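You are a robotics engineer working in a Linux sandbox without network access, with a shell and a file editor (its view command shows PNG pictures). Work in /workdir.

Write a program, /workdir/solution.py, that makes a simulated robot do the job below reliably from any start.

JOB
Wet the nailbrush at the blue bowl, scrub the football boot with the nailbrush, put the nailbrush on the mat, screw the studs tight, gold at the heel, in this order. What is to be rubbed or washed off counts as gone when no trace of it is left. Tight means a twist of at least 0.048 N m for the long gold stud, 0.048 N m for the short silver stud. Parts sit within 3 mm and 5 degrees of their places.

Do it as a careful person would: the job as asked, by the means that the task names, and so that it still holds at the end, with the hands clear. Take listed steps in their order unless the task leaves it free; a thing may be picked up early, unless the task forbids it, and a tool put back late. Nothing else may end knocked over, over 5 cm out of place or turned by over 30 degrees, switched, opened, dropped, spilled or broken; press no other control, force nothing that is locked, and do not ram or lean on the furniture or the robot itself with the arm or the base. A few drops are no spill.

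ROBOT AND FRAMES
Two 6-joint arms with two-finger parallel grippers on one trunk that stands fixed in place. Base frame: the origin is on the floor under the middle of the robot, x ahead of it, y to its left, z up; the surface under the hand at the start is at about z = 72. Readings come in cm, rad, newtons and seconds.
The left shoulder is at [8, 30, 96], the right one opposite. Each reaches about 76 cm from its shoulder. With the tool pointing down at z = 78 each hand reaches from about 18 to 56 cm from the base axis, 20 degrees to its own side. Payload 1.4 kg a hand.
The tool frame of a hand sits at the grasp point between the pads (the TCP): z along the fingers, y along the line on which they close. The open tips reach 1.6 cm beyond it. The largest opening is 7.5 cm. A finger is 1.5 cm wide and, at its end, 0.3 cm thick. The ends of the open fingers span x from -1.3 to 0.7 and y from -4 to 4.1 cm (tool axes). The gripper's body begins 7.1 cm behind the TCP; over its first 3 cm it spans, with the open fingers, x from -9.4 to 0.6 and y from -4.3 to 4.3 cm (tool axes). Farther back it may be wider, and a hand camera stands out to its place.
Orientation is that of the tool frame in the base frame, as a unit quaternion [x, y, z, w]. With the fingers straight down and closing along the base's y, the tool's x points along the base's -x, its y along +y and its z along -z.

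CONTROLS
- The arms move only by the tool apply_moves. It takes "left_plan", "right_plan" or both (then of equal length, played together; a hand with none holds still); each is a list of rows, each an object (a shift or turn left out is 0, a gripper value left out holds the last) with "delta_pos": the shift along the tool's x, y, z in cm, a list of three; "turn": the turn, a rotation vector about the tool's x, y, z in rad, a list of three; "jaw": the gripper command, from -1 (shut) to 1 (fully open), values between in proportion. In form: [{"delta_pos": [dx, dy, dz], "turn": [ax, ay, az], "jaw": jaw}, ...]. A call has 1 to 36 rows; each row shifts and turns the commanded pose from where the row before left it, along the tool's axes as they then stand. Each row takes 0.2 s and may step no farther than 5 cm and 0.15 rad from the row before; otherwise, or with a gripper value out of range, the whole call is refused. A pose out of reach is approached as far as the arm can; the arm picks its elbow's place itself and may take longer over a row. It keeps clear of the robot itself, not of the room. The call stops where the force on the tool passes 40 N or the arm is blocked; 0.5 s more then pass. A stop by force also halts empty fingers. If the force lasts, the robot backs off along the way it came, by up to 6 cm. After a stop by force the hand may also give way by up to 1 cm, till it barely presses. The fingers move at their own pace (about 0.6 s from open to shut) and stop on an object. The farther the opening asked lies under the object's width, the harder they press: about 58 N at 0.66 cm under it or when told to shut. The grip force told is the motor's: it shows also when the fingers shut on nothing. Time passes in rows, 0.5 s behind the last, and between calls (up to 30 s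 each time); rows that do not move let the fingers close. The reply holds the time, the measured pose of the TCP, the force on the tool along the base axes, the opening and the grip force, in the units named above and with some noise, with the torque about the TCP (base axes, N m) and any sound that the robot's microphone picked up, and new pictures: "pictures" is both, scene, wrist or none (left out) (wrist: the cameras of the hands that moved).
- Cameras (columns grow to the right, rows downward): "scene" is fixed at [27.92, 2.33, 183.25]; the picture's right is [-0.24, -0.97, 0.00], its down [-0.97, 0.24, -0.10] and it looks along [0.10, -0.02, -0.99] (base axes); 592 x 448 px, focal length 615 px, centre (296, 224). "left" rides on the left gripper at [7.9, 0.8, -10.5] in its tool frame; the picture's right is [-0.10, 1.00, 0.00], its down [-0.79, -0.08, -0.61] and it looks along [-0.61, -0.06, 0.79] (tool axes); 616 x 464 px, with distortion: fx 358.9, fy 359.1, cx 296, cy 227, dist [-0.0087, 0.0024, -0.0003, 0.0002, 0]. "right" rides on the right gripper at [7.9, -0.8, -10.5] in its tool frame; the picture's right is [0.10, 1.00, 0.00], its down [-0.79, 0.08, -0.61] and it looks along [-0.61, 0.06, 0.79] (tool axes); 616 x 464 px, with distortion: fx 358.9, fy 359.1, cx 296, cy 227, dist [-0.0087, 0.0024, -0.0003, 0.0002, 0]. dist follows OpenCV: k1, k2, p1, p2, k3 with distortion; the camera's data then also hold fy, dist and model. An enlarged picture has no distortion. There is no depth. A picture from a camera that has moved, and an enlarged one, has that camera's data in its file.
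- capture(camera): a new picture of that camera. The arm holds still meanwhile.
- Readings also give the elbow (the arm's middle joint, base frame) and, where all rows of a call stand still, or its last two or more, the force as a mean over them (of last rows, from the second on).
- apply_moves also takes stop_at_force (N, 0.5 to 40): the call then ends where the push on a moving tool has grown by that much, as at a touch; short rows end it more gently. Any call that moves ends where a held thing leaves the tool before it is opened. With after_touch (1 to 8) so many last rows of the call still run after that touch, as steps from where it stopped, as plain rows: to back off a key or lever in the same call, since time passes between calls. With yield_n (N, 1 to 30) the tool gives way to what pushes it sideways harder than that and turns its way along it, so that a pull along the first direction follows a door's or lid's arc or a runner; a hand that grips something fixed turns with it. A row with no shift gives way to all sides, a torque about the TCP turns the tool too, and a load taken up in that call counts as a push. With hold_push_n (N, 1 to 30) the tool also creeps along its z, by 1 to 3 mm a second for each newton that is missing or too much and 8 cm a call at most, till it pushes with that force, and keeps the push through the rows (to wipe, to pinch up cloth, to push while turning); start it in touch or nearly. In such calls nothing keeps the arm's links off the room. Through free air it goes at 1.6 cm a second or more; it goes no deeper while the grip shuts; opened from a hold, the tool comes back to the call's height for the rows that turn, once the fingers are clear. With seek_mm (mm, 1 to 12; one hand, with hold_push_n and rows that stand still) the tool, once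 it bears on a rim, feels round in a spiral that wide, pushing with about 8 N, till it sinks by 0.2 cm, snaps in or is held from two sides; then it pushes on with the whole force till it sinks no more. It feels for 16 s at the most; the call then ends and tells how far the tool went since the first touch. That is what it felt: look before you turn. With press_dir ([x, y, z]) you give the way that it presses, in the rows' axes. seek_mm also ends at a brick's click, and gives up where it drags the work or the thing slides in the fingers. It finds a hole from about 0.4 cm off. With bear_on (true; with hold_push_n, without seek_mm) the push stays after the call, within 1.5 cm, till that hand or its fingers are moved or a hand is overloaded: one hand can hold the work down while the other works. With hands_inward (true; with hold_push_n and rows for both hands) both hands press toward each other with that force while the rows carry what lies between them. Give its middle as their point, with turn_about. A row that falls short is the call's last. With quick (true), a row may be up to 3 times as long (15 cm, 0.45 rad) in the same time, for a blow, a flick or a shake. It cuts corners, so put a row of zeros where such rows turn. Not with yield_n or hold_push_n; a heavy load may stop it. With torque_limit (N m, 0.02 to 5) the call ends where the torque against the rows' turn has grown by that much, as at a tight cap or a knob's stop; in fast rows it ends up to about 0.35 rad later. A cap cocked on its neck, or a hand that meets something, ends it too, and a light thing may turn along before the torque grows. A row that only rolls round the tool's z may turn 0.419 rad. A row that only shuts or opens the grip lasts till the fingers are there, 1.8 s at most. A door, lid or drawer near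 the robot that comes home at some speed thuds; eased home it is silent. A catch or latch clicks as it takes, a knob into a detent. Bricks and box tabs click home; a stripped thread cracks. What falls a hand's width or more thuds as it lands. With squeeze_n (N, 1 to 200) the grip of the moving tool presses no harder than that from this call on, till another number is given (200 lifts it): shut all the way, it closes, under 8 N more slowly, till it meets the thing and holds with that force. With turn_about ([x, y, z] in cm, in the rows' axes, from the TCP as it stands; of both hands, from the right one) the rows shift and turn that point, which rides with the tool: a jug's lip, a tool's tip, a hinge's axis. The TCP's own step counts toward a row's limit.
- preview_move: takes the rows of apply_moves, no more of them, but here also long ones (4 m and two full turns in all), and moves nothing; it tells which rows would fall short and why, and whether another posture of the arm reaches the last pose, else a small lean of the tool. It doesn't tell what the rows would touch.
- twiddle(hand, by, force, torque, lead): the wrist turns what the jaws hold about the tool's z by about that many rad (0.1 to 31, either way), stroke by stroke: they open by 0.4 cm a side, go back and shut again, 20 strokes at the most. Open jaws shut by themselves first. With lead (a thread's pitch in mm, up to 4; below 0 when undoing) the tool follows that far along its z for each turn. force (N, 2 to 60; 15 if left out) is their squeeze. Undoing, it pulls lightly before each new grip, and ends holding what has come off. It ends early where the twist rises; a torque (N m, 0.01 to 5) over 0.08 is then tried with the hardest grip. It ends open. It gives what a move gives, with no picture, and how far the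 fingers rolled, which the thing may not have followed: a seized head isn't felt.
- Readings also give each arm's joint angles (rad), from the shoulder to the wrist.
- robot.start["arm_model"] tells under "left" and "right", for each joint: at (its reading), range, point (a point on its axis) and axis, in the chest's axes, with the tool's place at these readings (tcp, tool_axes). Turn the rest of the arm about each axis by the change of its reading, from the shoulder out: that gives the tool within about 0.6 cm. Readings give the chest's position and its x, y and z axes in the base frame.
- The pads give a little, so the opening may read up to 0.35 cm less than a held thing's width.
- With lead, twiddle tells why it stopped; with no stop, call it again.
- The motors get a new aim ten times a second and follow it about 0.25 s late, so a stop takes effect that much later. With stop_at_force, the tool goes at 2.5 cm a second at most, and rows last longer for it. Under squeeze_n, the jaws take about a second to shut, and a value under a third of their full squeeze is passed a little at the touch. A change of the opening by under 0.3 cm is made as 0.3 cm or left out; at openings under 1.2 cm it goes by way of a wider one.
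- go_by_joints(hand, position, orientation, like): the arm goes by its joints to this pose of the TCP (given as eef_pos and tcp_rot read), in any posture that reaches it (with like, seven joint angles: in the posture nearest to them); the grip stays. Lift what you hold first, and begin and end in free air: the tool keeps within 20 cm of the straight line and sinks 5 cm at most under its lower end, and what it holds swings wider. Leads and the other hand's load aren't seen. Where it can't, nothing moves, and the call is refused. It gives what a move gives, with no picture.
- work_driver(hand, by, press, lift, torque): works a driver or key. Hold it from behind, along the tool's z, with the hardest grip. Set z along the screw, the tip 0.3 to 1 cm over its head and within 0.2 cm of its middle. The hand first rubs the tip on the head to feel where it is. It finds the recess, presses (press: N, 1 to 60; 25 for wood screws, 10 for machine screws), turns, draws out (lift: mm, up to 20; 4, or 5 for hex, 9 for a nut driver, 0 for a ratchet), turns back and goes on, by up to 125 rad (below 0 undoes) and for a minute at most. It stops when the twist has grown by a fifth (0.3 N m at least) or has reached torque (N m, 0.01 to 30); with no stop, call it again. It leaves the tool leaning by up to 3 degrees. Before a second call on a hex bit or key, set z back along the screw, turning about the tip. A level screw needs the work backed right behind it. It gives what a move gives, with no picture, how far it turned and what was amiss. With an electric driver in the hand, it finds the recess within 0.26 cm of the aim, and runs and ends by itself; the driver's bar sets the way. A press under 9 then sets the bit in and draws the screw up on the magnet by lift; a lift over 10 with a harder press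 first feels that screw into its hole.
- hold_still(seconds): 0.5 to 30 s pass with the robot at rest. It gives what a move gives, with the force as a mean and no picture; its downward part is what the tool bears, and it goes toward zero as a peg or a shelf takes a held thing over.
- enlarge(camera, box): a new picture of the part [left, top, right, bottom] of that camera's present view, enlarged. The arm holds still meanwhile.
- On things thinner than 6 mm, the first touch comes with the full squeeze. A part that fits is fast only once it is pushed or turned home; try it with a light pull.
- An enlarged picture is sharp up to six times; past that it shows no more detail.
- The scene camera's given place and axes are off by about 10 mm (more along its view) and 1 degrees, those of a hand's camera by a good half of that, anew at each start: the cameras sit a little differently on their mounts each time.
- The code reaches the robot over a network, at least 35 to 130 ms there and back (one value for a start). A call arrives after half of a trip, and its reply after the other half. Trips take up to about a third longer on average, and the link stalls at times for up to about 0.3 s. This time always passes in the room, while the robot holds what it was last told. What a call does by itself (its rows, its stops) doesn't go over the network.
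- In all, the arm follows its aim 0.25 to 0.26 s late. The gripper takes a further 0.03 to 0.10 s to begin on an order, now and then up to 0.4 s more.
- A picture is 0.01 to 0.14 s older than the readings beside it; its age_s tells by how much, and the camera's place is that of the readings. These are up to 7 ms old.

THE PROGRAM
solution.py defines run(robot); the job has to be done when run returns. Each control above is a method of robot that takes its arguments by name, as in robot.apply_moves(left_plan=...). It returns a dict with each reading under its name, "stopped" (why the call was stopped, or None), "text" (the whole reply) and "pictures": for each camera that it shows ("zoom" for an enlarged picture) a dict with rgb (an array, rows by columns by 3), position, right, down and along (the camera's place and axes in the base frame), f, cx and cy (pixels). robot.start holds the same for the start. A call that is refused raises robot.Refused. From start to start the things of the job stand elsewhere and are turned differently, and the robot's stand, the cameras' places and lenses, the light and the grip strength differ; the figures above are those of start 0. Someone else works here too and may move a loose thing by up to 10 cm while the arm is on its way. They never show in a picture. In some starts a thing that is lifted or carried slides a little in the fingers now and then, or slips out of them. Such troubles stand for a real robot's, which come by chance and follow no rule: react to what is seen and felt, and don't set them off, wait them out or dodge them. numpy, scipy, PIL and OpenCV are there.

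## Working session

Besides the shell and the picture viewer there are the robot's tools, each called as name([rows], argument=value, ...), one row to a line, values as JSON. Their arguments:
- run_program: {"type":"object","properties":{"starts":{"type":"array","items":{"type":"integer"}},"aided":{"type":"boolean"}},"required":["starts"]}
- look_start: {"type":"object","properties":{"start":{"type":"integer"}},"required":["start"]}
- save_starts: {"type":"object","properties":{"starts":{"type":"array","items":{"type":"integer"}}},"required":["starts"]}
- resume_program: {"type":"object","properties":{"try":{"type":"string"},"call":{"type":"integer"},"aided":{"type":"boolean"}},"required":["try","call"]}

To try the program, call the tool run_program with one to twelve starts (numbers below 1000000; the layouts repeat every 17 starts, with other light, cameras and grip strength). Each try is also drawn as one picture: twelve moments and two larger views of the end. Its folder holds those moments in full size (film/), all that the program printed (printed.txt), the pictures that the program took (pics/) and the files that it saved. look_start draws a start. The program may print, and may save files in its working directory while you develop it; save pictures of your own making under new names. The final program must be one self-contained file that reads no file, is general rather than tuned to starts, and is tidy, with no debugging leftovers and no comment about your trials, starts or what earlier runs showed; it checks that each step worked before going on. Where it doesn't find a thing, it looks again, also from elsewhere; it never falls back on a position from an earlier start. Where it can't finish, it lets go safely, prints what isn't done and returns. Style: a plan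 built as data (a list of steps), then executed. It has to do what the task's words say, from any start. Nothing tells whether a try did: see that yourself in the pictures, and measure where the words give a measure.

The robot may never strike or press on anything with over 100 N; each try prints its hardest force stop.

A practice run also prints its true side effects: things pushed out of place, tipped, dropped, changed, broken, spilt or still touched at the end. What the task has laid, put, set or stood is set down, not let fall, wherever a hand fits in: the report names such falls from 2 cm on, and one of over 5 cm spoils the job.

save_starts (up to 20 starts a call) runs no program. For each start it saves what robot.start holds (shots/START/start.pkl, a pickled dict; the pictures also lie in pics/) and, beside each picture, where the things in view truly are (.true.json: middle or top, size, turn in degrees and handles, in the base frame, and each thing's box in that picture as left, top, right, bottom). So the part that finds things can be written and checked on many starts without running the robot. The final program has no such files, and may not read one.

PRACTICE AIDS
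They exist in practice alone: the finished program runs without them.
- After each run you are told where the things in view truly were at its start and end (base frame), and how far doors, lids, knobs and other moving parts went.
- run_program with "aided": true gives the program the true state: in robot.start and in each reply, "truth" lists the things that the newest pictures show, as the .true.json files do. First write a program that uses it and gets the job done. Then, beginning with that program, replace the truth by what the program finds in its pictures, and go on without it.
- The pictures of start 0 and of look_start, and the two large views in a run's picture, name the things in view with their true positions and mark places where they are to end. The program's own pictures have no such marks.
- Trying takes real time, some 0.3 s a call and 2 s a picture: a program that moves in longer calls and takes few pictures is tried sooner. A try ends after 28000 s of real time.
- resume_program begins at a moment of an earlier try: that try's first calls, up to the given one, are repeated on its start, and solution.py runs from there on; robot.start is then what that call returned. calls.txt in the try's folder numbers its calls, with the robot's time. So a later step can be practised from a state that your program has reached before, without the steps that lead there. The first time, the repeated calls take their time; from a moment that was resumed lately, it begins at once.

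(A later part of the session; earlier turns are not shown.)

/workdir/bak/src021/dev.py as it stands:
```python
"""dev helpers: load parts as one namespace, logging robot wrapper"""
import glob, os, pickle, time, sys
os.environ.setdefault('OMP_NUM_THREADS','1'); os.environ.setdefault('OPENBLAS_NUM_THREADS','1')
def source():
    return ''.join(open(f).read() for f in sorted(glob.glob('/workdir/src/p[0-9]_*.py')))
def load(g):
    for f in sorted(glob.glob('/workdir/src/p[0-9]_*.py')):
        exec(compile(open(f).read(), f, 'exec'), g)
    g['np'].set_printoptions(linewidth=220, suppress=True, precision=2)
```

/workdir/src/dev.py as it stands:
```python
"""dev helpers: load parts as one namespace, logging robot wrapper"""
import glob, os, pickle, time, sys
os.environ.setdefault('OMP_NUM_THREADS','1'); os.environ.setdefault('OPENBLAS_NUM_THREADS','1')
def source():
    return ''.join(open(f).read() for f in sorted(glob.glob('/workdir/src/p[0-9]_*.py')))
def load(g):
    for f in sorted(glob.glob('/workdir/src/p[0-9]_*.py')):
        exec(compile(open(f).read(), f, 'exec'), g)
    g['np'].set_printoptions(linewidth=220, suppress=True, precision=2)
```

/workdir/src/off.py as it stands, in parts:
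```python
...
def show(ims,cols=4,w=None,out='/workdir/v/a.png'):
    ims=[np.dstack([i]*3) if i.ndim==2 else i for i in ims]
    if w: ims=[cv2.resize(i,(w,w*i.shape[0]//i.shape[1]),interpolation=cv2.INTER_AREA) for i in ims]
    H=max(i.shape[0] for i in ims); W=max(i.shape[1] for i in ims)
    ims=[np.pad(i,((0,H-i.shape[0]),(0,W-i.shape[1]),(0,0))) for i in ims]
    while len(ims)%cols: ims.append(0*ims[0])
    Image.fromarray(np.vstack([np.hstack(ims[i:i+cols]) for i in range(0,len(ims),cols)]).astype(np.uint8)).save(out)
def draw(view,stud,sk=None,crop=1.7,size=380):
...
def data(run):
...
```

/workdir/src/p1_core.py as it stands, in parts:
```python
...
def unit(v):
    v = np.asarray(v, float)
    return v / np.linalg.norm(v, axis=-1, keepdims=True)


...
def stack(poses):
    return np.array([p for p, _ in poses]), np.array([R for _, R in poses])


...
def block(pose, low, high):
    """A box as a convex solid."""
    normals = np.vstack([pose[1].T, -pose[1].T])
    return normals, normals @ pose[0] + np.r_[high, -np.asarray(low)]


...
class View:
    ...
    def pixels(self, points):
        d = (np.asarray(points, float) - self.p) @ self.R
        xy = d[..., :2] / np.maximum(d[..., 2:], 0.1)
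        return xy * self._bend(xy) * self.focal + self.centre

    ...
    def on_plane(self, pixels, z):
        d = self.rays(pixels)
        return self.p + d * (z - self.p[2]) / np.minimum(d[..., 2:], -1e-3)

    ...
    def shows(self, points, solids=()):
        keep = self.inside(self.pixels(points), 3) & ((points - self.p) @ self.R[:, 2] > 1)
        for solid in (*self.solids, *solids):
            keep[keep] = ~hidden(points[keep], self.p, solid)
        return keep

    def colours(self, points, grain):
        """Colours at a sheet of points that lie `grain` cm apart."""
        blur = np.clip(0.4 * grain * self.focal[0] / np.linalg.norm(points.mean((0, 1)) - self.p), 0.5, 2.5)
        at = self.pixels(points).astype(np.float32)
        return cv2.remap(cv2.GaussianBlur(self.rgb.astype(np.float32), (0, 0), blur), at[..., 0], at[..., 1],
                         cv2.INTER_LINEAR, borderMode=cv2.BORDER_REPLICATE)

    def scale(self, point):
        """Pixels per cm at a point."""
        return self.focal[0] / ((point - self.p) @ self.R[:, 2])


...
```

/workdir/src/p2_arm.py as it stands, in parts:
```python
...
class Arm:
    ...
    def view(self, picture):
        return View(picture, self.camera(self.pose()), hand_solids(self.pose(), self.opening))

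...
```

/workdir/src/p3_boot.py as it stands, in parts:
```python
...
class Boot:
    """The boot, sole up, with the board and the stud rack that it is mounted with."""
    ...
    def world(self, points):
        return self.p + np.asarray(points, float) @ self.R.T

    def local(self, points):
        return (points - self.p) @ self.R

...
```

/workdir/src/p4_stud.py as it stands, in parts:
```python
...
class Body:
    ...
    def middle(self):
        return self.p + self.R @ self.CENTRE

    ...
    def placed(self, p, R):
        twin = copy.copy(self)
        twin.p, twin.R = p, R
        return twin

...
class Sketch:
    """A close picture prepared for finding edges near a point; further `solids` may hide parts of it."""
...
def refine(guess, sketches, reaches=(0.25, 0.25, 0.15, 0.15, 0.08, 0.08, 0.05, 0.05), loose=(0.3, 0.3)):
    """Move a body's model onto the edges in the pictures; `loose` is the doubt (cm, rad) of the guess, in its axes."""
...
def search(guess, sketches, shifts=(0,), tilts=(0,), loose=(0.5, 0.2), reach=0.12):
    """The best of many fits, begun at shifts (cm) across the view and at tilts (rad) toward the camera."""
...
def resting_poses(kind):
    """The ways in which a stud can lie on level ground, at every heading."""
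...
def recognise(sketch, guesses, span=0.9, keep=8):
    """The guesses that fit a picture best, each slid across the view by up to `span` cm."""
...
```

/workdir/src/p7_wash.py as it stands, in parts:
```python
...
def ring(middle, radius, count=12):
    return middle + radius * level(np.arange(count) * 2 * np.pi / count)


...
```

View /workdir/v/a.png

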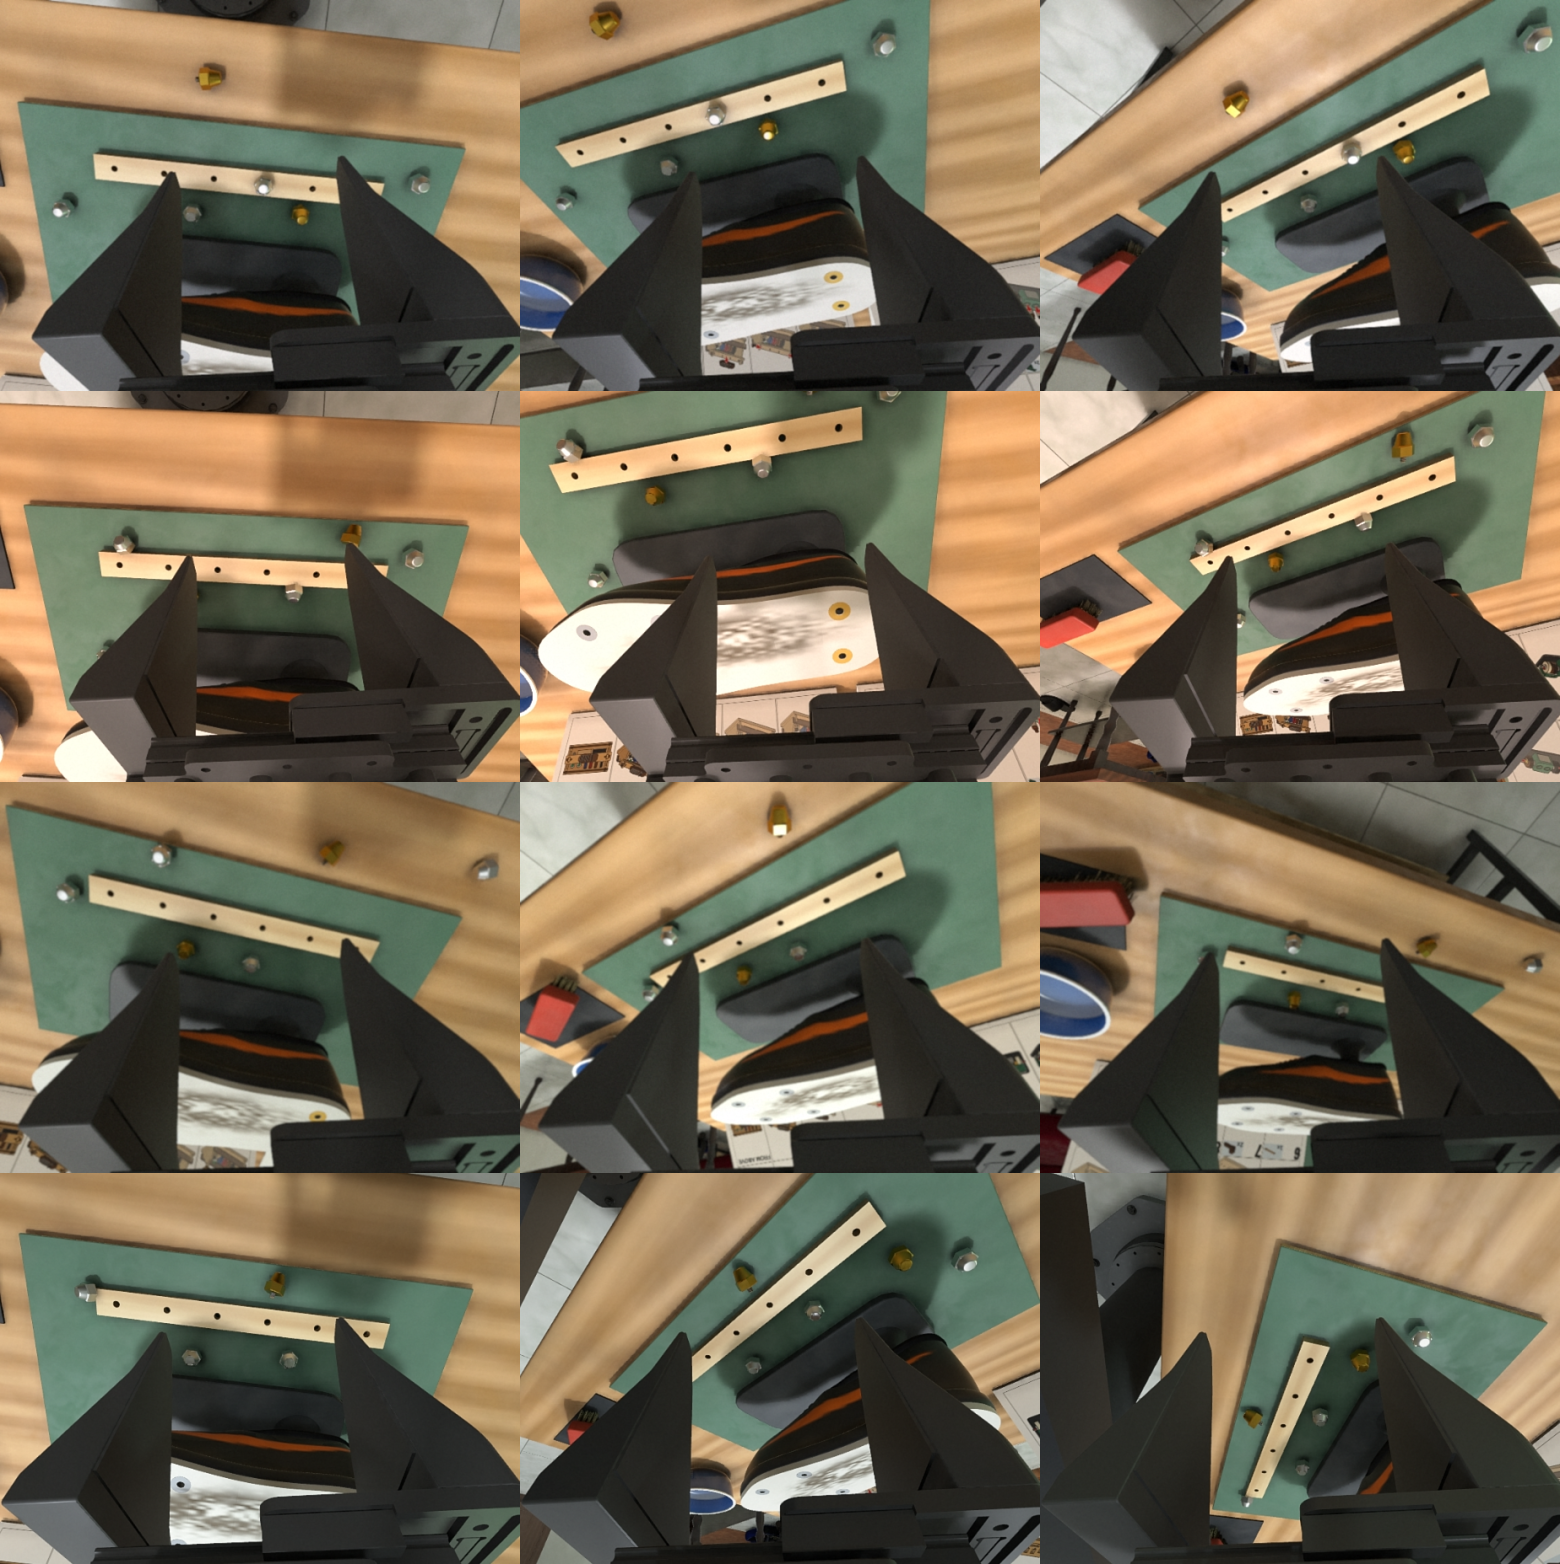

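```bash
cd /workdir; cat > /tmp/blob.py <<'E'
def blobs(view, boot, middle, half, height, solids=(), grain=0.15):
    """Places on a level sheet that differ in colour from all that lies round them, the plainest first."""
    x, y = (np.arange(-reach - 2.5, reach + 2.5, grain) for reach in half)
    points = boot.world(np.stack(np.meshgrid(x + middle[0], y + middle[1], [height], indexing="ij"), -1)[:, :, 0])
    known = view.shows(points.reshape(-1, 3), solids).reshape(points.shape[:2])
    known = ndimage.binary_erosion(known, iterations=2, border_value=1)
    red, green, blue = np.moveaxis(np.log(view.colours(points, grain) + 10), -1, 0)
    look = np.dstack([red - green, 0.6 * (blue - green), 0.12 * green])
    inner, outer = (cv2.GaussianBlur(look, (0, 0), blur / grain) for blur in (0.4, 0.15))
    outer[~known] = np.nan
    shifts = np.round(ring(0, 1.8 / grain, 16)[:, :2]).astype(int)
    gaps = np.sort([np.linalg.norm(inner - np.roll(outer, shift, (0, 1)), axis=2) for shift in shifts], axis=0)
    odd = np.where(ndimage.binary_erosion(known, iterations=4) & np.isfinite(gaps[10]), gaps[:3].mean(0), 0)
    peaks = (odd == ndimage.maximum_filter(odd, int(3 / grain))) & (odd > 0.04)
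    peaks &= (abs(x)[:, None] < half[0]) & (abs(y) < half[1])
    return sorted(zip(odd[peaks], points[peaks]), key=lambda blob: -blob[0])
E
cat > /tmp/a.py <<'E'
exec(open('/workdir/src/off.py').read()); exec(open('/tmp/blob.py').read())
for n in (34,37,38,39,40,41,44,45,46,47,48,49):
    out=[]
    for d in [d for d in data('/workdir/runs/022_start%d'%n) if d['tag']=='survey']:
        boot=Boot(*d['boot']); v=d['view']; t=time.time()
        sol=[block((boot.p,boot.R),(-5,-14,-7),(5,14,0))]
        b=blobs(v,boot,(-11,1),(14,24),BOARD+.9,sol); P=d['P']; vis=v.shows(P,sol)
        px=v.pixels(P); s=''
        hit=np.zeros(6)
        for o,p in b:
            g=np.linalg.norm(px-v.pixels(p),axis=1)/v.scale(p)
            if g.min()<1: hit[g.argmin()]=max(o,hit[g.argmin()])
            elif o>.06: s+=' %.2f@%d,%d'%(o,*boot.local(p)[:2])
        out.append('T '+' '.join('%.2f'%h if k else '-' for h,k in zip(hit,vis))+' F'+s)
    print(n,' | '.join(out))
print(time.time()-t)
E
python3 /tmp/a.py
```

```text
34 T 0.56 0.43 0.23 0.13 0.18 0.19 F 0.21@-18,20 0.18@-18,-21 0.17@-12,20 0.15@-14,-14 0.15@-11,-14 0.14@-14,7 0.13@0,-21 0.13@-14,21 0.12@-18,16 0.12@-18,5 0.12@-18,-4 0.11@-18,1 0.11@-18,9 0.11@-18,-14 0.11@-18,-16 0.11@-18,12 0.11@-18,-12 0.11@-18,-9 0.11@-11,-10 0.11@-11,-3 0.11@-14,-21 0.10@-7,-21 0.10@-9,-21 0.10@-14,4 0.09@-5,10 0.09@-14,-4 0.09@-14,-1 0.09@-2,-21 0.09@-14,-10 0.08@-5,-3 0.08@-11,-1 0.08@-5,1 0.07@-5,0 | T 0.55 0.42 0.22 0.12 0.20 0.16 F 0.16@-18,-12 0.16@-14,21 0.16@-14,-14 0.15@0,21 0.15@-13,13 0.15@-11,-14 0.15@-11,14 0.15@-1,-20 0.15@-9,-20 0.12@-5,21 0.12@-18,-4 0.12@-18,6 0.12@-18,1 0.12@-18,-9 0.12@-10,21 0.12@-17,10 0.11@-18,0 0.11@-1,21 0.11@-4,-12 0.10@-14,-10 0.10@-2,12 0.10@-5,0 0.09@-14,-5 0.09@-14,4 0.09@-14,0 0.09@-14,8 0.09@-7,-21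 0.09@-5,10 0.08@-11,-3 0.08@-11,-6 0.08@-11,-9 0.07@-5,6 0.07@-5,4 | T 0.64 0.50 0.24 0.00 0.20 0.00 F 0.27@-18,-20 0.16@-14,13 0.15@-11,13 0.15@-18,-9 0.15@-3,-21 0.14@-10,1 0.14@1,-21 0.13@-14,-10 0.13@-18,13 0.12@-18,6 0.12@-18,10 0.11@-18,-16 0.11@-18,2 0.11@-18,-1 0.10@-11,-13 0.10@-14,-7 0.10@-14,-1 0.10@-14,9 0.10@-14,-4 0.10@-11,0 0.09@-14,6 0.09@-6,7 0.09@-14,4 0.09@-4,-12 0.09@-5,10 0.09@-5,0 0.08@1,11 0.08@-3,11 0.08@0,-21 0.08@-11,-7 0.07@-10,-2 0.07@-5,-2 0.06@-5,-3 | T - - 0.21 - - - F 0.18@-13,14 0.17@-18,21 0.14@-18,12 0.11@-18,16
37 T - - 0.24 0.14 0.00 - F 0.21@-18,20 0.18@-18,-21 0.16@-12,21 0.15@-15,-12 0.13@-11,8 0.13@-14,8 0.13@-15,21 0.13@-1,-21 0.12@-14,-3 0.12@-18,13 0.12@-18,5 0.12@-18,-17 0.12@-18,16 0.12@-18,-12 0.12@-18,1 0.12@-11,-14 0.11@-18,0 0.11@-14,-7 0.11@-18,-7 0.11@-11,-2 0.11@-14,-21 0.10@-9,-21 0.09@-14,0 0.09@-4,-21 0.09@-14,4 0.09@-6,-2 0.08@-11,-10 0.08@-5,10 0.07@-5,1 | T - 0.54 - 0.14 0.17 - F 0.17@-11,14 0.16@1,21 0.15@-12,21 0.13@-3,-20 0.12@-10,21 0.12@-5,21 0.12@-11,-14 0.12@-1,21 0.11@-18,-10 0.11@-5,-10 0.10@-14,10 0.10@-14,6 0.10@-11,10 0.10@-3,12 0.09@-14,-5 0.09@-11,0 0.07@-6,4 | T 0.65 0.66 0.23 0.14 0.14 0.00 F 0.18@-18,-20 0.15@-12,-14 0.14@-14,13 0.14@-11,-20 0.13@-11,14 0.13@-5,21 0.12@-11,21 0.12@-2,21 0.12@-18,-10 0.11@-18,-15 0.11@-9,20 0.11@-18,2 0.11@-18,-6 0.11@0,20 0.11@-12,20 0.11@-18,0 0.10@-14,8 0.10@-14,-5 0.10@-14,5 0.10@-14,-2 0.10@-6,5 0.09@-14,-21 0.09@-14,1 0.09@-5,-11 0.09@-5,10 0.08@-11,10 0.07@-6,1 0.07@-5,-2 0.07@0,-12 | T - - - - - - F 0.15@-12,22 0.15@-18,22 0.14@-18,14 0.09@-15,17 0.07@-15,24
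38 T - 0.41 0.20 0.18 0.14 0.20 F 0.20@-18,20 0.16@-13,20 0.15@-18,-19 0.15@-11,-14 0.14@-14,8 0.13@-11,9 0.11@-18,-5 0.11@-18,-16 0.11@-18,1 0.11@-18,6 0.11@-18,17 0.11@-18,15 0.11@-18,10 0.11@-18,-11 0.11@-18,-1 0.10@-7,-21 0.10@-9,-21 0.10@-2,12 0.10@-11,-21 0.09@-3,-21 0.09@-4,11 0.09@-14,-10 0.09@-11,0 0.09@-6,-4 0.09@-11,5 0.09@-11,3 0.08@-11,-1 0.07@-5,0 0.06@-6,4 | T 0.72 0.54 - 0.14 0.15 0.19 F 0.18@-18,-20 0.16@-14,14 0.15@-13,21 0.15@-11,14 0.14@-14,-20 0.12@-5,21 0.12@-10,21 0.12@-14,0 0.12@-1,21 0.11@-18,10 0.11@0,21 0.11@-18,-15 0.11@-18,13 0.11@-18,-4 0.11@-18,-13 0.11@-18,-7 0.11@-18,0 0.11@-18,-9 0.10@-18,3 0.10@-14,10 0.09@-5,7 0.09@-5,-11 0.09@-11,6 0.08@-10,3 0.08@-11,1 0.08@-11,-1 0.07@-5,1 0.06@0,-12 0.06@-5,-2 | T - 0.46 - 0.00 0.15 0.17 F 0.17@-18,-21 0.14@-11,6 0.13@-14,2 0.13@-11,-14 0.12@-5,-10 0.12@-18,-5 0.11@-18,-17 0.11@-18,-10 0.11@-18,-13 0.10@-14,-10 0.10@-11,2 0.10@-13,-21 0.09@-13,-7 0.09@-11,0 0.09@-10,-21 0.09@-5,6 0.09@2,-21 0.09@0,-21 0.08@-7,-21 0.08@-3,-21 0.08@-5,-4 0.08@-2,-12 0.08@-11,-9 0.06@-5,1 | T - - 0.20 - - - F 0.16@-18,22 0.14@-18,13 0.14@-12,22 0.11@-18,17
39 T 0.39 0.52 0.18 0.15 0.22 - F 0.21@-18,20 0.18@-18,-21 0.15@-2,21 0.15@-11,-14 0.14@-14,-14 0.14@-15,21 0.14@-6,-21 0.13@-11,14 0.13@-18,5 0.12@-11,10 0.12@-10,21 0.12@-18,15 0.12@-18,3 0.12@-8,20 0.12@-5,21 0.12@-18,1 0.11@-14,13 0.11@-14,-21 0.10@-14,-10 0.10@-11,1 0.10@-10,-21 0.10@-14,10 0.10@-14,0 0.10@-14,-4 0.09@-14,6 0.09@-14,4 0.09@-14,-7 0.09@-6,6 0.08@-11,-1 0.08@-6,-6 0.07@-5,0 0.07@-5,4 0.06@-6,0 | T 0.56 0.63 - 0.16 0.23 0.18 F 0.18@-18,12 0.14@0,20 0.14@-6,20 0.14@-14,10 0.14@-11,13 0.13@-11,-14 0.13@-14,-13 0.12@-18,18 0.12@-18,4 0.12@-18,1 0.12@-18,-2 0.11@-14,-9 0.11@-18,15 0.10@-14,3 0.10@-14,6 0.10@-14,0 0.10@-14,-3 0.09@-11,9 0.09@-11,1 0.09@-4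,-12 0.09@0,12 0.09@-5,10 0.08@-2,20 0.08@-11,-10 0.08@-3,11 0.07@-5,2 0.06@-5,4 0.06@-5,6 0.06@-5,-4 0.06@0,-12 0.06@-6,-1 0.06@-6,-7 | T - - - - - - F 0.20@-17,-21 0.15@-13,-14 0.15@-17,-11 0.15@-11,-14 0.14@-17,-15 0.13@-12,-22 0.11@-6,-22 0.11@-9,-21 0.10@-3,-21 0.10@0,-21 | T - - - - 0.19 - F 0.20@-18,20 0.15@-18,15 0.15@-13,20 0.15@-18,5 0.13@-14,5 0.13@-15,-9 0.11@-19,-1 0.11@-19,1 0.10@-14,0 0.10@-14,-2 0.10@-14,3 0.09@-11,3
40 T 0.39 0.60 0.20 0.16 0.17 0.19 F 0.18@-18,-20 0.16@-14,14 0.16@-11,14 0.15@1,21 0.15@-13,-20 0.15@-17,21 0.13@-11,9 0.13@-11,5 0.12@-11,21 0.12@-1,21 0.12@-14,-7 0.12@-5,21 0.12@-18,15 0.12@-18,17 0.12@-18,-16 0.12@-11,-8 0.11@-18,-10 0.11@-18,-12 0.11@-18,1 0.11@-18,-6 0.10@-14,4 0.09@-14,8 0.09@-14,11 0.09@-6,4 0.09@-6,-10 0.08@-11,-1 0.08@-2,-12 0.07@-6,-2 0.06@-6,0 0.06@-6,-6 | T 0.44 0.66 0.21 0.19 - 0.13 F 0.19@-18,20 0.15@-14,6 0.15@1,20 0.15@-1,20 0.14@-11,-14 0.13@-18,-8 0.13@-11,8 0.13@-18,15 0.12@-14,-13 0.12@-14,-11 0.10@-14,-6 0.10@-11,5 0.10@-14,-8 0.09@-4,-12 0.08@-5,10 0.08@-11,-6 0.08@-11,-4 0.08@-11,-10 0.08@-5,8 0.08@-5,2 0.08@-3,12 0.08@1,12 0.08@-5,-2 0.07@-6,4 0.07@-6,-7 0.07@-5,-5 0.07@1,-12 0.07@-5,6 | T 0.38 0.52 - - 0.19 0.17 F 0.17@-18,-16 0.17@-18,-22 0.15@-11,-13 0.14@2,-22 0.14@-14,8 0.10@-18,-10 0.10@-9,-22 0.09@-14,-22 0.09@-3,-22 0.09@-1,-13 0.08@-4,-12 0.07@-6,-9 0.07@-4,19
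41 T 0.42 0.36 0.26 0.00 0.21 0.17 F 0.21@-18,20 0.19@-18,-21 0.17@-14,14 0.16@-11,13 0.16@-12,-14 0.15@-11,9 0.15@0,20 0.15@-10,-21 0.14@-11,-1 0.14@-14,21 0.13@-18,3 0.12@-18,13 0.12@-11,-6 0.12@-18,17 0.12@-5,21 0.12@-10,21 0.12@-8,20 0.12@-18,-10 0.12@-18,0 0.12@-18,-14 0.11@-18,-17 0.11@-18,10 0.10@-14,4 0.10@-14,0 0.10@-14,-10 0.10@-14,10 0.09@-6,5 0.09@-14,-6 0.09@-11,-3 0.08@-5,-8 0.07@-5,0 | T 0.59 0.63 0.28 0.15 0.22 - F 0.16@-5,20 0.14@-11,-14 0.14@-14,-14 0.13@-11,10 0.12@-18,3 0.12@-18,1 0.10@-14,-10 0.10@-14,4 0.10@-14,1 0.10@-14,0 0.10@-4,-12 0.10@-14,-4 0.10@-11,2 0.09@-5,10 0.08@-11,-6 0.08@0,12 0.08@-11,-10 0.07@-3,11 0.07@-5,-3 0.07@-1,-12 0.06@-6,-7 0.06@-5,0 | T - - - - - 0.15 F 0.19@-17,-21 0.16@-17,-13 0.15@-11,-14 0.15@-13,-14 0.13@0,-21 0.13@-14,-11 0.13@-17,-15 0.12@-13,-22 0.11@-11,-10 0.10@-5,-9 0.10@-4,-12 0.10@-6,-22 0.10@-2,-22 0.09@-9,-21 | T 0.51 0.49 0.26 - 0.18 - F 0.17@-17,20 0.17@-14,14 0.17@-11,14 0.14@-14,22 0.13@-4,22 0.13@-9,22 0.12@0,22 0.11@-17,7 0.11@-18,3 0.09@-14,1
44 T 0.42 0.70 0.22 0.26 0.21 0.20 F 0.20@-18,20 0.15@-12,20 0.15@-18,-19 0.15@-14,-14 0.14@-14,14 0.13@-11,9 0.13@-14,9 0.12@-18,16 0.11@-18,2 0.11@-18,6 0.11@-18,10 0.11@-18,-16 0.11@-18,-13 0.11@-5,-10 0.11@-18,13 0.11@-18,-2 0.10@-11,-14 0.10@-2,12 0.10@-7,-21 0.10@-9,-21 0.09@-12,-21 0.09@-14,4 0.09@-14,-9 0.09@-14,-6 0.09@-14,-1 0.09@-4,11 0.09@-2,-21 0.09@-5,10 0.09@-14,2 0.09@-2,-12 0.09@-11,4 0.09@-11,1 0.08@-11,7 0.08@-11,-2 0.07@-6,0 0.06@-6,5 | T 0.38 0.58 - 0.27 0.19 - F 0.18@-18,-20 0.16@-14,13 0.16@-13,21 0.15@-11,14 0.15@-14,-20 0.13@-14,-6 0.12@-11,21 0.12@-6,21 0.12@-11,-7 0.11@-18,13 0.11@-18,7 0.11@-2,21 0.11@-18,10 0.11@-18,4 0.11@0,20 0.11@-18,-16 0.11@-18,-12 0.11@-18,2 0.10@-18,-1 0.10@-14,2 0.09@-14,7 0.09@-14,10 0.09@-14,-1 0.09@-6,6 0.09@-5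,-10 0.08@-11,3 0.08@-5,11 0.08@-11,5 0.08@-11,10 0.08@-11,1 0.07@-11,-1 0.07@-5,-2 0.07@0,-13 | T 0.46 0.48 0.23 0.17 0.20 - F 0.22@-18,20 0.16@-14,-14 0.16@-18,0 0.14@-18,-21 0.14@-11,5 0.14@-14,2 0.11@-19,-6 0.11@-18,16 0.11@-18,-13 0.10@-19,-18 0.10@-18,-2 0.10@-11,-14 0.09@-14,-10 0.09@-14,-1 0.09@-14,-5 0.09@-9,-21 0.09@-4,-12 0.09@-11,-22 0.09@2,12 0.08@-13,-21 0.08@-11,0 0.08@-11,-10 0.07@-11,-8 0.07@-1,12 0.07@-6,8 | T - - 0.17 - - - F 0.19@-22,8 0.18@-18,21 0.14@-13,13 0.14@-18,10 0.12@-14,12 0.10@-19,16
45 T 0.43 0.37 0.12 0.16 - 0.00 F 0.21@-18,20 0.18@-18,-21 0.17@-13,-20 0.17@-14,13 0.16@-3,20 0.16@-11,13 0.15@-14,-14 0.15@-11,-14 0.14@-5,-21 0.13@-11,7 0.13@-15,21 0.13@-10,21 0.12@-18,5 0.12@-11,-5 0.12@-18,17 0.12@-18,-13 0.12@-18,-15 0.11@-18,10 0.11@-11,11 0.11@-18,-10 0.11@-18,1 0.11@-18,13 0.10@-14,-10 0.10@-11,0 0.10@-10,-21 0.09@-14,0 0.09@-14,3 0.09@-6,-6 0.09@-14,8 0.09@-5,7 0.07@-5,3 0.07@-5,0 0.07@-5,-1 | T - 0.56 0.24 0.16 0.18 - F 0.15@-7,-20 0.15@0,-20 0.15@-11,-14 0.15@-18,7 0.14@-11,13 0.14@-18,-8 0.13@-14,11 0.13@-14,-9 0.11@-18,-1 0.11@-17,2 0.11@-18,4 0.10@-14,4 0.10@-14,0 0.09@-4,-20 0.09@-10,8 0.09@-5,-10 0.09@-1,12 0.08@-3,11 0.08@-10,-5 0.08@-11,-8 0.08@-5,0 0.08@-1,-13 0.07@-5,3 0.07@-5,6 0.07@-5,-3 | T 0.49 - - - - - F 0.18@-18,22 0.15@-1,22 0.14@-18,5 0.14@-14,6 0.12@-12,22 0.12@-6,22 0.11@-18,15 0.11@-18,13 0.10@-8,22 0.10@-14,22 0.10@-14,11 | T - - - - - 0.00 F 0.16@-18,-2 0.16@-18,-22 0.15@-18,-16 0.14@-18,-4 0.12@-14,-22 0.08@-14,-19
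46 T - 0.65 0.23 0.23 0.25 0.24 F 0.23@-13,14 0.21@-18,20 0.19@-18,-21 0.17@-13,-14 0.14@-11,5 0.14@-14,5 0.13@-8,-21 0.13@-15,21 0.13@-18,3 0.13@-12,20 0.12@-14,-7 0.12@-18,17 0.12@-11,-6 0.11@-18,11 0.11@-18,14 0.11@-18,1 0.11@-18,-6 0.11@-14,-21 0.09@-10,-21 0.09@-14,0 0.09@-11,2 0.09@-6,6 0.09@-14,-4 0.08@-6,-7 0.07@-6,-1 0.07@-5,1 | T 0.61 0.60 0.23 - - - F 0.17@-13,14 0.16@-14,21 0.15@-11,-14 0.14@0,20 0.14@0,-21 0.12@-5,21 0.11@-6,-21 0.10@-14,4 0.10@-14,10 0.10@-14,0 0.09@-3,-12 0.09@-11,10 0.09@-14,-5 0.09@-11,1 0.09@-3,12 0.09@-2,-21 0.09@-5,-10 0.09@-11,4 0.08@-11,-6 0.08@-11,-9 0.08@-13,-7 0.08@-13,-11 0.06@-5,4 0.06@-5,-2 | T 0.36 0.52 - 0.21 0.24 0.19 F 0.16@-18,-21 0.16@-13,14 0.15@-14,-14 0.13@-18,-11 0.13@-11,-14 0.11@-18,1 0.11@-18,-6 0.10@-18,-18 0.10@-2,20 0.09@-14,-8 0.09@-10,2 0.09@0,20 0.09@-14,9 0.09@-14,0 0.09@-11,5 0.09@-14,2 0.09@-4,-12 0.09@-14,-6 0.09@-14,-21 0.09@-14,-3 0.08@-5,10 0.08@-10,-21 0.08@-4,-21 0.08@-8,-21 0.08@-1,-21 0.07@0,9 0.07@-1,12 0.07@-11,-10 0.07@-6,4 0.06@-5,0 | T - - - - - - F 0.32@-11,15 0.18@-18,21 0.15@-18,7 0.14@-13,13 0.13@-14,12 0.10@-18,15 0.10@-18,12
47 T 0.41 0.51 0.23 0.21 0.23 0.20 F 0.20@-18,20 0.18@-18,-20 0.17@-14,14 0.16@-11,14 0.15@-2,21 0.14@-14,-14 0.14@-11,-14 0.14@-6,-21 0.14@-11,11 0.14@-11,7 0.13@-15,21 0.12@-11,-5 0.12@-18,17 0.12@-18,13 0.12@-18,-17 0.12@-18,-6 0.11@-18,10 0.11@-18,-10 0.11@-11,21 0.11@-18,-2 0.11@-5,21 0.11@-14,-8 0.10@-14,-21 0.10@-14,-3 0.10@-14,8 0.09@-6,7 0.09@-11,4 0.09@-11,3 0.09@-10,-20 0.08@-6,-7 0.08@-11,-1 0.07@-5,1 0.07@-5,5 0.07@-5,0 | T 0.27 0.51 0.09 0.22 0.00 0.23 F 0.24@-18,19 0.16@1,20 0.16@-18,-17 0.16@-14,-14 0.15@-1,20 0.14@-11,-14 0.14@-14,8 0.13@-11,11 0.12@-18,-6 0.12@-18,-10 0.12@-18,-2 0.11@-18,16 0.11@-14,-8 0.10@-6,-1 0.10@-14,-4 0.09@-4,-12 0.09@-11,2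 0.09@-5,-10 0.09@-11,6 0.09@-3,11 0.08@-5,10 0.08@-11,-7 0.08@2,12 0.08@-11,-4 0.08@-11,-1 0.08@-6,0 0.08@-11,-8 0.07@-5,3 | T - 0.43 - - 0.16 0.20 F 0.16@-14,-14 0.16@-18,-21 0.15@-11,-14 0.14@-18,0 0.14@-11,4 0.12@-18,-2 0.12@-18,-7 0.12@-4,-12 0.11@-18,-10 0.10@-14,-9 0.10@-14,-4 0.10@-14,-8 0.09@-11,2 0.09@-6,7 0.09@0,-22 0.09@-9,-21 0.09@-11,0 0.09@-4,-21 0.09@-14,-22 0.09@-6,-2 0.08@-11,-9 0.07@-6,4
48 T - 0.41 0.22 0.23 0.20 0.20 F 0.20@-18,20 0.18@-18,-21 0.15@-14,20 0.14@-11,-14 0.14@-3,-21 0.14@-14,7 0.13@-14,-9 0.12@-11,8 0.12@-14,-21 0.12@-14,-14 0.12@-14,-4 0.12@-18,14 0.12@-18,-16 0.11@-18,17 0.11@-18,4 0.11@-11,-4 0.11@-18,0 0.11@-18,-8 0.10@-7,-21 0.10@-9,-21 0.09@-14,0 0.09@-14,1 0.09@-11,6 0.09@-6,-4 0.09@-11,3 0.08@-11,1 0.08@-11,0 0.07@-6,0 0.07@-6,0 0.06@-6,7 0.06@-6,4 | T 0.24 - - - 0.11 0.21 F 0.17@1,21 0.16@-7,-21 0.15@-11,21 0.15@-11,-14 0.13@-1,-21 0.12@-5,21 0.12@-1,21 0.11@-14,12 0.10@-14,-10 0.10@-5,-10 0.10@-2,-12 0.09@-14,0 0.09@-14,10 0.09@-14,-5 0.09@-14,5 0.09@-4,11 0.09@-11,0 0.08@-11,-6 0.08@-11,9 0.08@-11,-5 0.07@-5,-4 0.07@-5,-1 0.06@-5,4 0.06@-5,1 | T 0.54 0.42 0.25 0.20 0.18 - F 0.17@-14,21 0.14@-18,16 0.13@-14,-6 0.12@-18,-1 0.12@-18,13 0.12@-11,21 0.12@-2,21 0.12@-6,21 0.12@-11,-9 0.11@-18,10 0.11@0,21 0.10@-14,-2 0.10@-14,3 0.10@-14,8 0.10@-14,0 0.09@-5,-11 0.09@-6,5 0.08@-11,8 0.08@-11,1 0.08@-11,0 0.07@-11,-7 0.07@-11,-5 0.07@-11,-3 0.07@-5,0 0.07@-1,-12 0.06@-5,-5 0.06@-6,-1 | T - 0.53 - 0.22 0.17 - F 0.17@-19,-20 0.16@-19,-13 0.13@-12,-21 0.13@-11,10 0.12@-15,8 0.12@-11,-6 0.11@-19,4 0.11@-19,1 0.11@-19,0 0.10@-19,-16 0.10@-11,5 0.10@-15,-21 0.09@-15,-2 0.09@-11,2 0.09@-19,20 0.08@-6,-6 0.08@-15,4 0.07@-11,0 0.06@-6,-2 0.06@-6,0
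49 T - 0.59 - 0.23 0.22 0.16 F 0.21@-13,14 0.21@-18,21 0.18@-18,-21 0.16@-11,21 0.13@-14,7 0.13@-11,7 0.13@0,-21 0.13@-14,21 0.12@-18,16 0.12@-14,-21 0.12@-18,-14 0.12@-18,-5 0.11@-18,-1 0.11@-18,10 0.11@-18,-8 0.11@-18,12 0.11@-14,-12 0.10@-7,-21 0.10@-9,-21 0.10@-14,0 0.10@-14,-9 0.10@-14,-4 0.09@-2,-21 0.09@-5,9 0.09@-14,5 0.09@-11,2 0.09@-11,-1 0.08@-11,-5 0.08@-11,-3 0.08@-11,-9 0.07@-5,0 | T 0.72 0.65 0.23 0.24 0.18 - F 0.15@-14,14 0.15@-3,-20 0.15@-7,21 0.14@0,-20 0.14@-18,10 0.14@-11,14 0.13@-14,-6 0.13@-2,21 0.12@-18,5 0.11@-18,-1 0.11@-11,-9 0.11@-18,-6 0.11@-18,-3 0.10@-14,11 0.10@-14,-3 0.09@-5,-10 0.09@-11,5 0.09@0,12 0.09@-5,11 0.08@-11,2 0.08@-11,8 0.08@-5,5 0.08@-11,-6 0.08@-5,9 0.08@-18,-8 0.08@-11,-3 0.07@-5,2 0.07@-1,-12 0.06@-5,-2 | T 0.66 0.66 - 0.22 - - F 0.19@-17,22 0.15@-11,14 0.15@-13,14 0.14@-18,-1 0.14@-14,0 0.13@-5,22 0.13@-10,22 0.12@-11,0 0.11@-18,16 0.11@-18,7 0.11@-1,22 0.11@-17,11 0.10@-7,22 0.09@-5,10 0.09@-14,8 0.09@-11,3 0.08@-11,9 0.08@-5,2 0.08@-11,6 0.06@-5,5 | T - 0.72 - - 0.25 0.15 F 0.17@-13,13 0.16@-18,-21 0.16@-11,13 0.16@-7,20 0.16@-18,14 0.16@-11,20 0.13@-11,-2 0.12@-8,-22 0.12@-18,-18 0.12@-18,-15 0.12@-18,-5 0.12@-18,-8 0.12@-18,5 0.12@-18,-11 0.11@-18,-2 0.11@-18,9 0.10@-14,6 0.10@-14,-7 0.10@-14,-13 0.10@-14,-3 0.10@-14,-10 0.10@-11,9 0.09@-5,-1 0.09@-4,-12 0.09@-8,14 0.08@-13,-21 0.08@-11,-5 0.08@-11,-7 0.08@-11,-10 0.07@-1,-12
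0.09900426864624023
```

```bash
cd /workdir; cat > /tmp/blob.py <<'E'
PAR=dict(r=1.9,k=2,m=7,w=.12,b=.6)
def blobs(view, boot, middle, half, height, solids=(), grain=0.15):
    """Places on a level sheet that differ in colour from all that lies round them, the plainest first."""
    x, y = (np.arange(-reach - 2.5, reach + 2.5, grain) for reach in half)
    points = boot.world(np.stack(np.meshgrid(x + middle[0], y + middle[1], [height], indexing="ij"), -1)[:, :, 0])
    known = view.shows(points.reshape(-1, 3), solids).reshape(points.shape[:2])
    known = ndimage.binary_erosion(known, iterations=2, border_value=1)
    red, green, blue = np.moveaxis(np.log(view.colours(points, grain) + 10), -1, 0)
    look = cv2.GaussianBlur(np.dstack([red - green, PAR['b'] * (blue - green), PAR['w'] * green]), (0, 0), 0.7)
    look[~known] = np.nan
    shifts = np.round(ring(0, PAR['r'] / grain, 16)[:, :2]).astype(int)
    gaps = np.sort([np.linalg.norm(look - np.roll(look, shift, (0, 1)), axis=2) for shift in shifts], axis=0)
    odd = np.where(np.isfinite(gaps[8]), gaps[:PAR['k']].mean(0), 0)
    odd = ndimage.gaussian_filter(ndimage.median_filter(odd, PAR['m']), 2)
    peaks = (odd == ndimage.maximum_filter(odd, int(3 / grain))) & (odd > 0.02)
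    peaks &= (abs(x)[:, None] < half[0]) & (abs(y) < half[1])
    return sorted(zip(odd[peaks], points[peaks]), key=lambda blob: -blob[0])
E
cat > /tmp/a.py <<'E'
exec(open('/workdir/src/off.py').read()); exec(open('/tmp/blob.py').read())
DD=[(n,d) for n in (34,37,38,39,40,41,44,45,46,47,48,49) for d in data('/workdir/runs/022_start%d'%n) if d['tag']=='survey']
for par in (dict(),dict(k=1),dict(k=3),dict(m=9),dict(r=1.6),dict(r=2.3),dict(w=.2),dict(w=.06)):
    old=dict(PAR); PAR.update(par); F=[]; TT=[]; best={}; err=[]
    for n,d in DD:
        boot=Boot(*d['boot']); v=d['view']
        sol=[block((boot.p,boot.R),(-5,-14,-7),(5,14,0))]
        b=blobs(v,boot,(-11,1),(14,24),BOARD+.9,sol); P=d['P']
        vis=np.array([v.shows(ring(p,1.3),sol).all() for p in P]); px=v.pixels(P); hit=np.zeros(6)
        for o,p in b:
            g=np.linalg.norm(px-v.pixels(p),axis=1)/v.scale(p)
            if g.min()<1.3: hit[g.argmin()]=max(o,hit[g.argmin()]); err.append(g.min())
            else: F.append(o)
        TT+=list(hit[vis]); best[n]=np.maximum(best.get(n,0),hit)
    print(par,'true',np.sort(TT)[:6],'best',np.sort(np.concatenate(list(best.values())))[:4],'false',np.sort(F)[::-1][[0,1,3,10,30]],'err',np.percentile(err,[50,95]))
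    PAR.update(old)
E
python3 /tmp/a.py
```

```text
{} true [0.09 0.09 0.1  0.1  0.1  0.1 ] best [0.02 0.1  0.1  0.11] false [0.23 0.19 0.18 0.09 0.07] err [0.38 0.84]
{'k': 1} true [0.08 0.09 0.09 0.09 0.09 0.1 ] best [0.02 0.09 0.1  0.1 ] false [0.18 0.14 0.1  0.07 0.04] err [0.38 0.87]
{'k': 3} true [0.09 0.1  0.1  0.1  0.11 0.11] best [0.03 0.11 0.11 0.11] false [0.26 0.23 0.2  0.13 0.08] err [0.37 0.84]
{'m': 9} true [0.07 0.08 0.08 0.09 0.09 0.09] best [0.   0.09 0.09 0.09] false [0.18 0.16 0.11 0.07 0.06] err [0.36 0.8 ]
{'r': 1.6} true [0.08 0.08 0.08 0.09 0.09 0.09] best [0.02 0.08 0.1  0.1 ] false [0.17 0.16 0.11 0.07 0.05] err [0.37 0.84]
{'r': 2.3} true [0.09 0.09 0.1  0.1  0.1  0.1 ] best [0.   0.1  0.11 0.11] false [0.28 0.25 0.22 0.16 0.07] err [0.39 0.8 ]
{'w': 0.2} true [0.09 0.11 0.11 0.11 0.11 0.11] best [0.03 0.11 0.12 0.12] false [0.24 0.22 0.2  0.13 0.08] err [0.38 0.84]
{'w': 0.06} true [0.08 0.08 0.08 0.08 0.09 0.09] best [0.02 0.1  0.1  0.1 ] false [0.22 0.18 0.16 0.07 0.05] err [0.38 0.84]
```

```bash
cd /workdir; cat > /tmp/ex.py <<'E'
def colour_kind(view, middle):
    x, y = np.meshgrid(*[np.linspace(-0.45, 0.45, 12)] * 2)
    _, green, blue = view.colours(middle + np.stack([x, y], -1) @ view.R[:, :2].T, 0.05).T + 5
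    return np.median(blue / green)
def identify(view, place, solids=()):
    sketch = Sketch(view, place, solids)
    ratio = colour_kind(view, place); kind = 'gold' if ratio < .55 else 'silver'
    guesses = [s.placed(s.p - s.middle + place, s.R) for s in resting_poses(kind)]
    rough = [refine(s, [sketch], (0.15, 0.1, 0.1, 0.06), (0.7, 0.12)) for s in recognise(sketch, guesses, 1.0, KEEP)]
    rough.sort(key=lambda s: -s.score)
    best = max((search(s, [sketch], (0,), np.array([-6,0,6])*DEG) for s in rough[:3]), key=lambda s: s.score)
    return best, sketch, ratio
KEEP=12
E
cat > /tmp/a.py <<'E'
exec(open('/workdir/src/off.py').read()); exec(open('/tmp/ex.py').read())
rng=np.random.default_rng(0); R=[]; ims=[]; t0=time.time()
for n in (34,37,38,39,40,41,44,45,46,47,48,49):
    for d in data('/workdir/runs/022_start%d'%n):
        if d['tag']!='zoom': continue
        boot=Boot(*d['boot']); v=d['view']; t=d['truth']; sol=[block((boot.p,boot.R),(-5,-14,-7),(5,14,0))]
        if not v.shows(ring(d['P'],1.2),sol).all(): continue
        place=v.on_plane(v.pixels(d['P']+rng.normal(0,.12,3)),boot.p[2]+BOARD+.9)
        s,sk,ratio=identify(v,place); c=s.p+s.axis*(CONES[s.kind][2]-PIN)/2; ray=unit(c-v.p); e=c-d['P']
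        R.append((n,s.kind in t['name'],ratio,s.score,s.tilt/DEG,t['tilt'],e@ray,np.linalg.norm(e-ray*(e@ray))))
        if abs(s.tilt/DEG-t['tilt'])>12 or s.score<.4: ims.append(draw(v,s,sk,size=250)); print(np.array(R[-1]))
R=np.array(R); print(len(R),(time.time()-t0)/len(R),'kind',R[:,1].mean(),np.sort(R[:,2][R[:,2]<.55])[-2:],np.sort(R[:,2][R[:,2]>.55])[:2])
print('score',np.percentile(R[:,3],[0,5,25,50]),'tilt',np.percentile(abs(R[:,4]-R[:,5]),[50,90]),'depth',np.percentile(R[:,6],[0,5,50,95,100]),'across',np.percentile(R[:,7],[50,95]))
if ims: show(ims[:18],6)
E
python3 /tmp/a.py | tail -25
```

```text
[46.    1.    0.28  0.33  0.52  0.   -0.12  0.38]
[46.    1.    0.89  0.33  0.4   0.   -0.1   0.29]
[ 46.     1.     0.99   0.34 174.62 180.     1.11   0.36]
[46.    1.    0.85  0.25  1.14  0.    0.15  0.42]
[46.    1.    0.22  0.38  0.59  0.   -0.01  0.12]
[46.    1.    0.27  0.29  1.01  0.   -0.02  0.12]
[46.    1.    0.86  0.35  0.19  0.    0.01  0.12]
[47.    1.    0.27  0.4  88.8  90.    0.12  0.13]
[47.    1.    0.19  0.37  0.48  0.    0.13  0.14]
[47.    1.    0.85  0.35  0.56  0.   -0.09  0.11]
[47.    1.    0.96  0.35  0.41  0.   -0.1   0.11]
[47.    1.    0.8   0.35  0.14  0.   -0.07  0.15]
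[47.    1.    0.8   0.28  1.38  0.    0.4   0.16]
[47.    1.    0.26  0.35 89.05 90.    0.04  0.09]
[47.    1.    0.2   0.39  0.25  0.   -0.04  0.14]
[47.    1.    0.8   0.38  0.27  0.   -0.14  0.12]
[47.    1.    0.82  0.31  0.84  0.    0.31  0.21]
[48.    1.    0.85  0.37  0.64  0.   -0.2   0.32]
[48.    1.    0.84  0.38  0.18  0.   -0.17  0.37]
[ 48.     1.     0.85   0.27 176.69   0.     0.37   0.47]
[48.    1.    0.85  0.34  0.3   0.   -0.05  0.47]
[48.    1.    0.82  0.33  0.53  0.    0.2   0.26]
[49.    1.    0.86  0.39 35.38 36.   -0.02  0.46]
102 0.6956774066476261 kind 1.0 [0.36 0.45] [0.78 0.8 ]
score [0.25 0.3  0.34 0.39] tilt [0.51 1.19] depth [-0.3  -0.2  -0.02  0.39  1.11] across [0.28 0.45]
```

View /workdir/v/a.png

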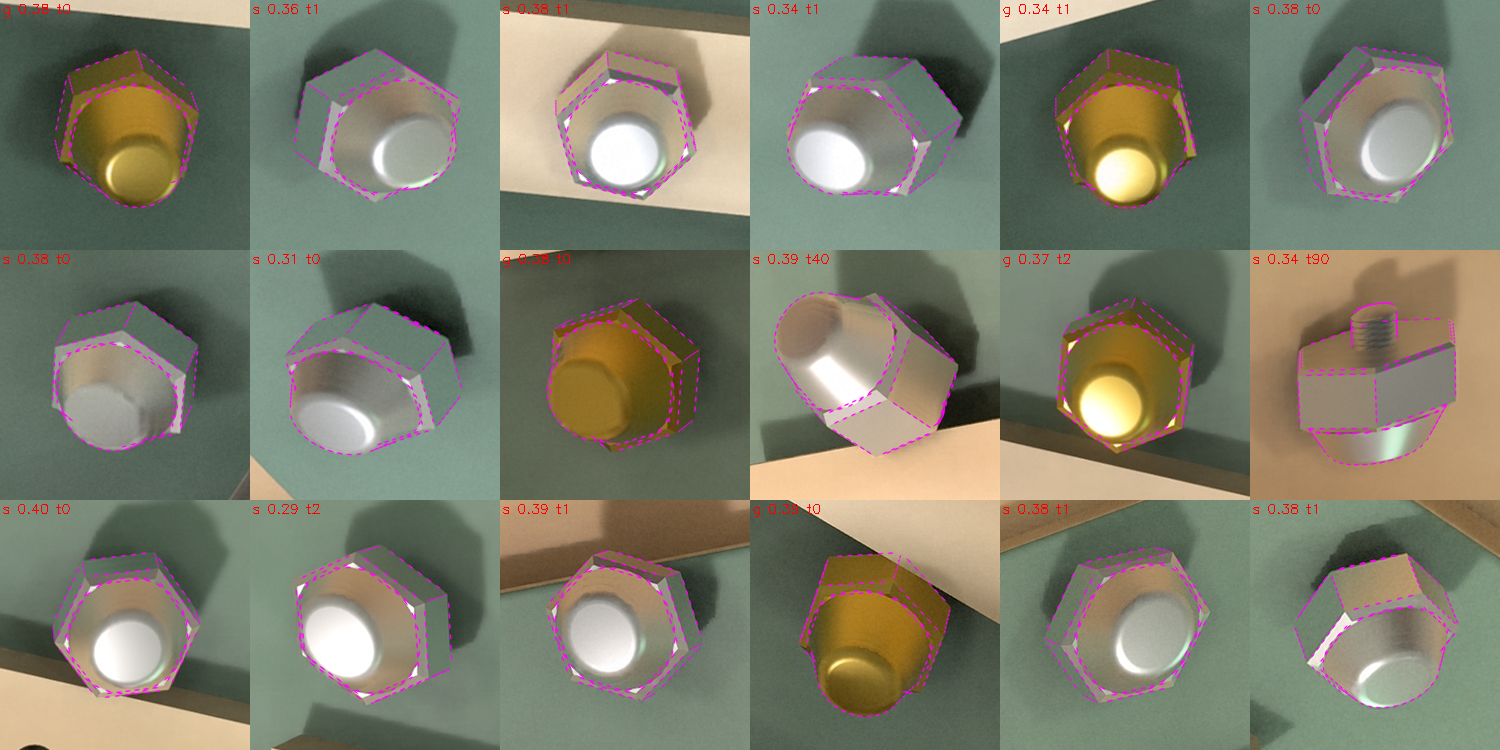

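```bash
cd /workdir; sed -i 's/ or s.score<.4: ims/: ims/' /tmp/a.py; cat >> /tmp/a.py <<'E'
F=[]
for n in (34,37,38,41,46):
    for d in data('/workdir/runs/022_start%d'%n):
        if d['tag']!='zoom': continue
        v=d['view']; boot=Boot(*d['boot'])
        for s in (-1,1):
            place=v.on_plane(v.pixels(d['P']+s*2.4*v.R[:,0]),boot.p[2]+BOARD+.9)
            if v.shows(ring(place,1.1)).all(): F.append(identify(v,place)[0].score)
print('false',len(F),np.sort(F)[::-1][:12])
E
python3 /tmp/a.py | tail -25
```

```text
[ 48.     1.     0.85   0.27 176.69   0.     0.37   0.47]
102 0.6026588654985615 kind 1.0 [0.36 0.45] [0.78 0.8 ]
score [0.25 0.3  0.34 0.39] tilt [0.51 1.19] depth [-0.3  -0.2  -0.02  0.39  1.11] across [0.28 0.45]
false 85 [0.24 0.21 0.21 0.2  0.19 0.19 0.19 0.18 0.18 0.18 0.18 0.17]
```

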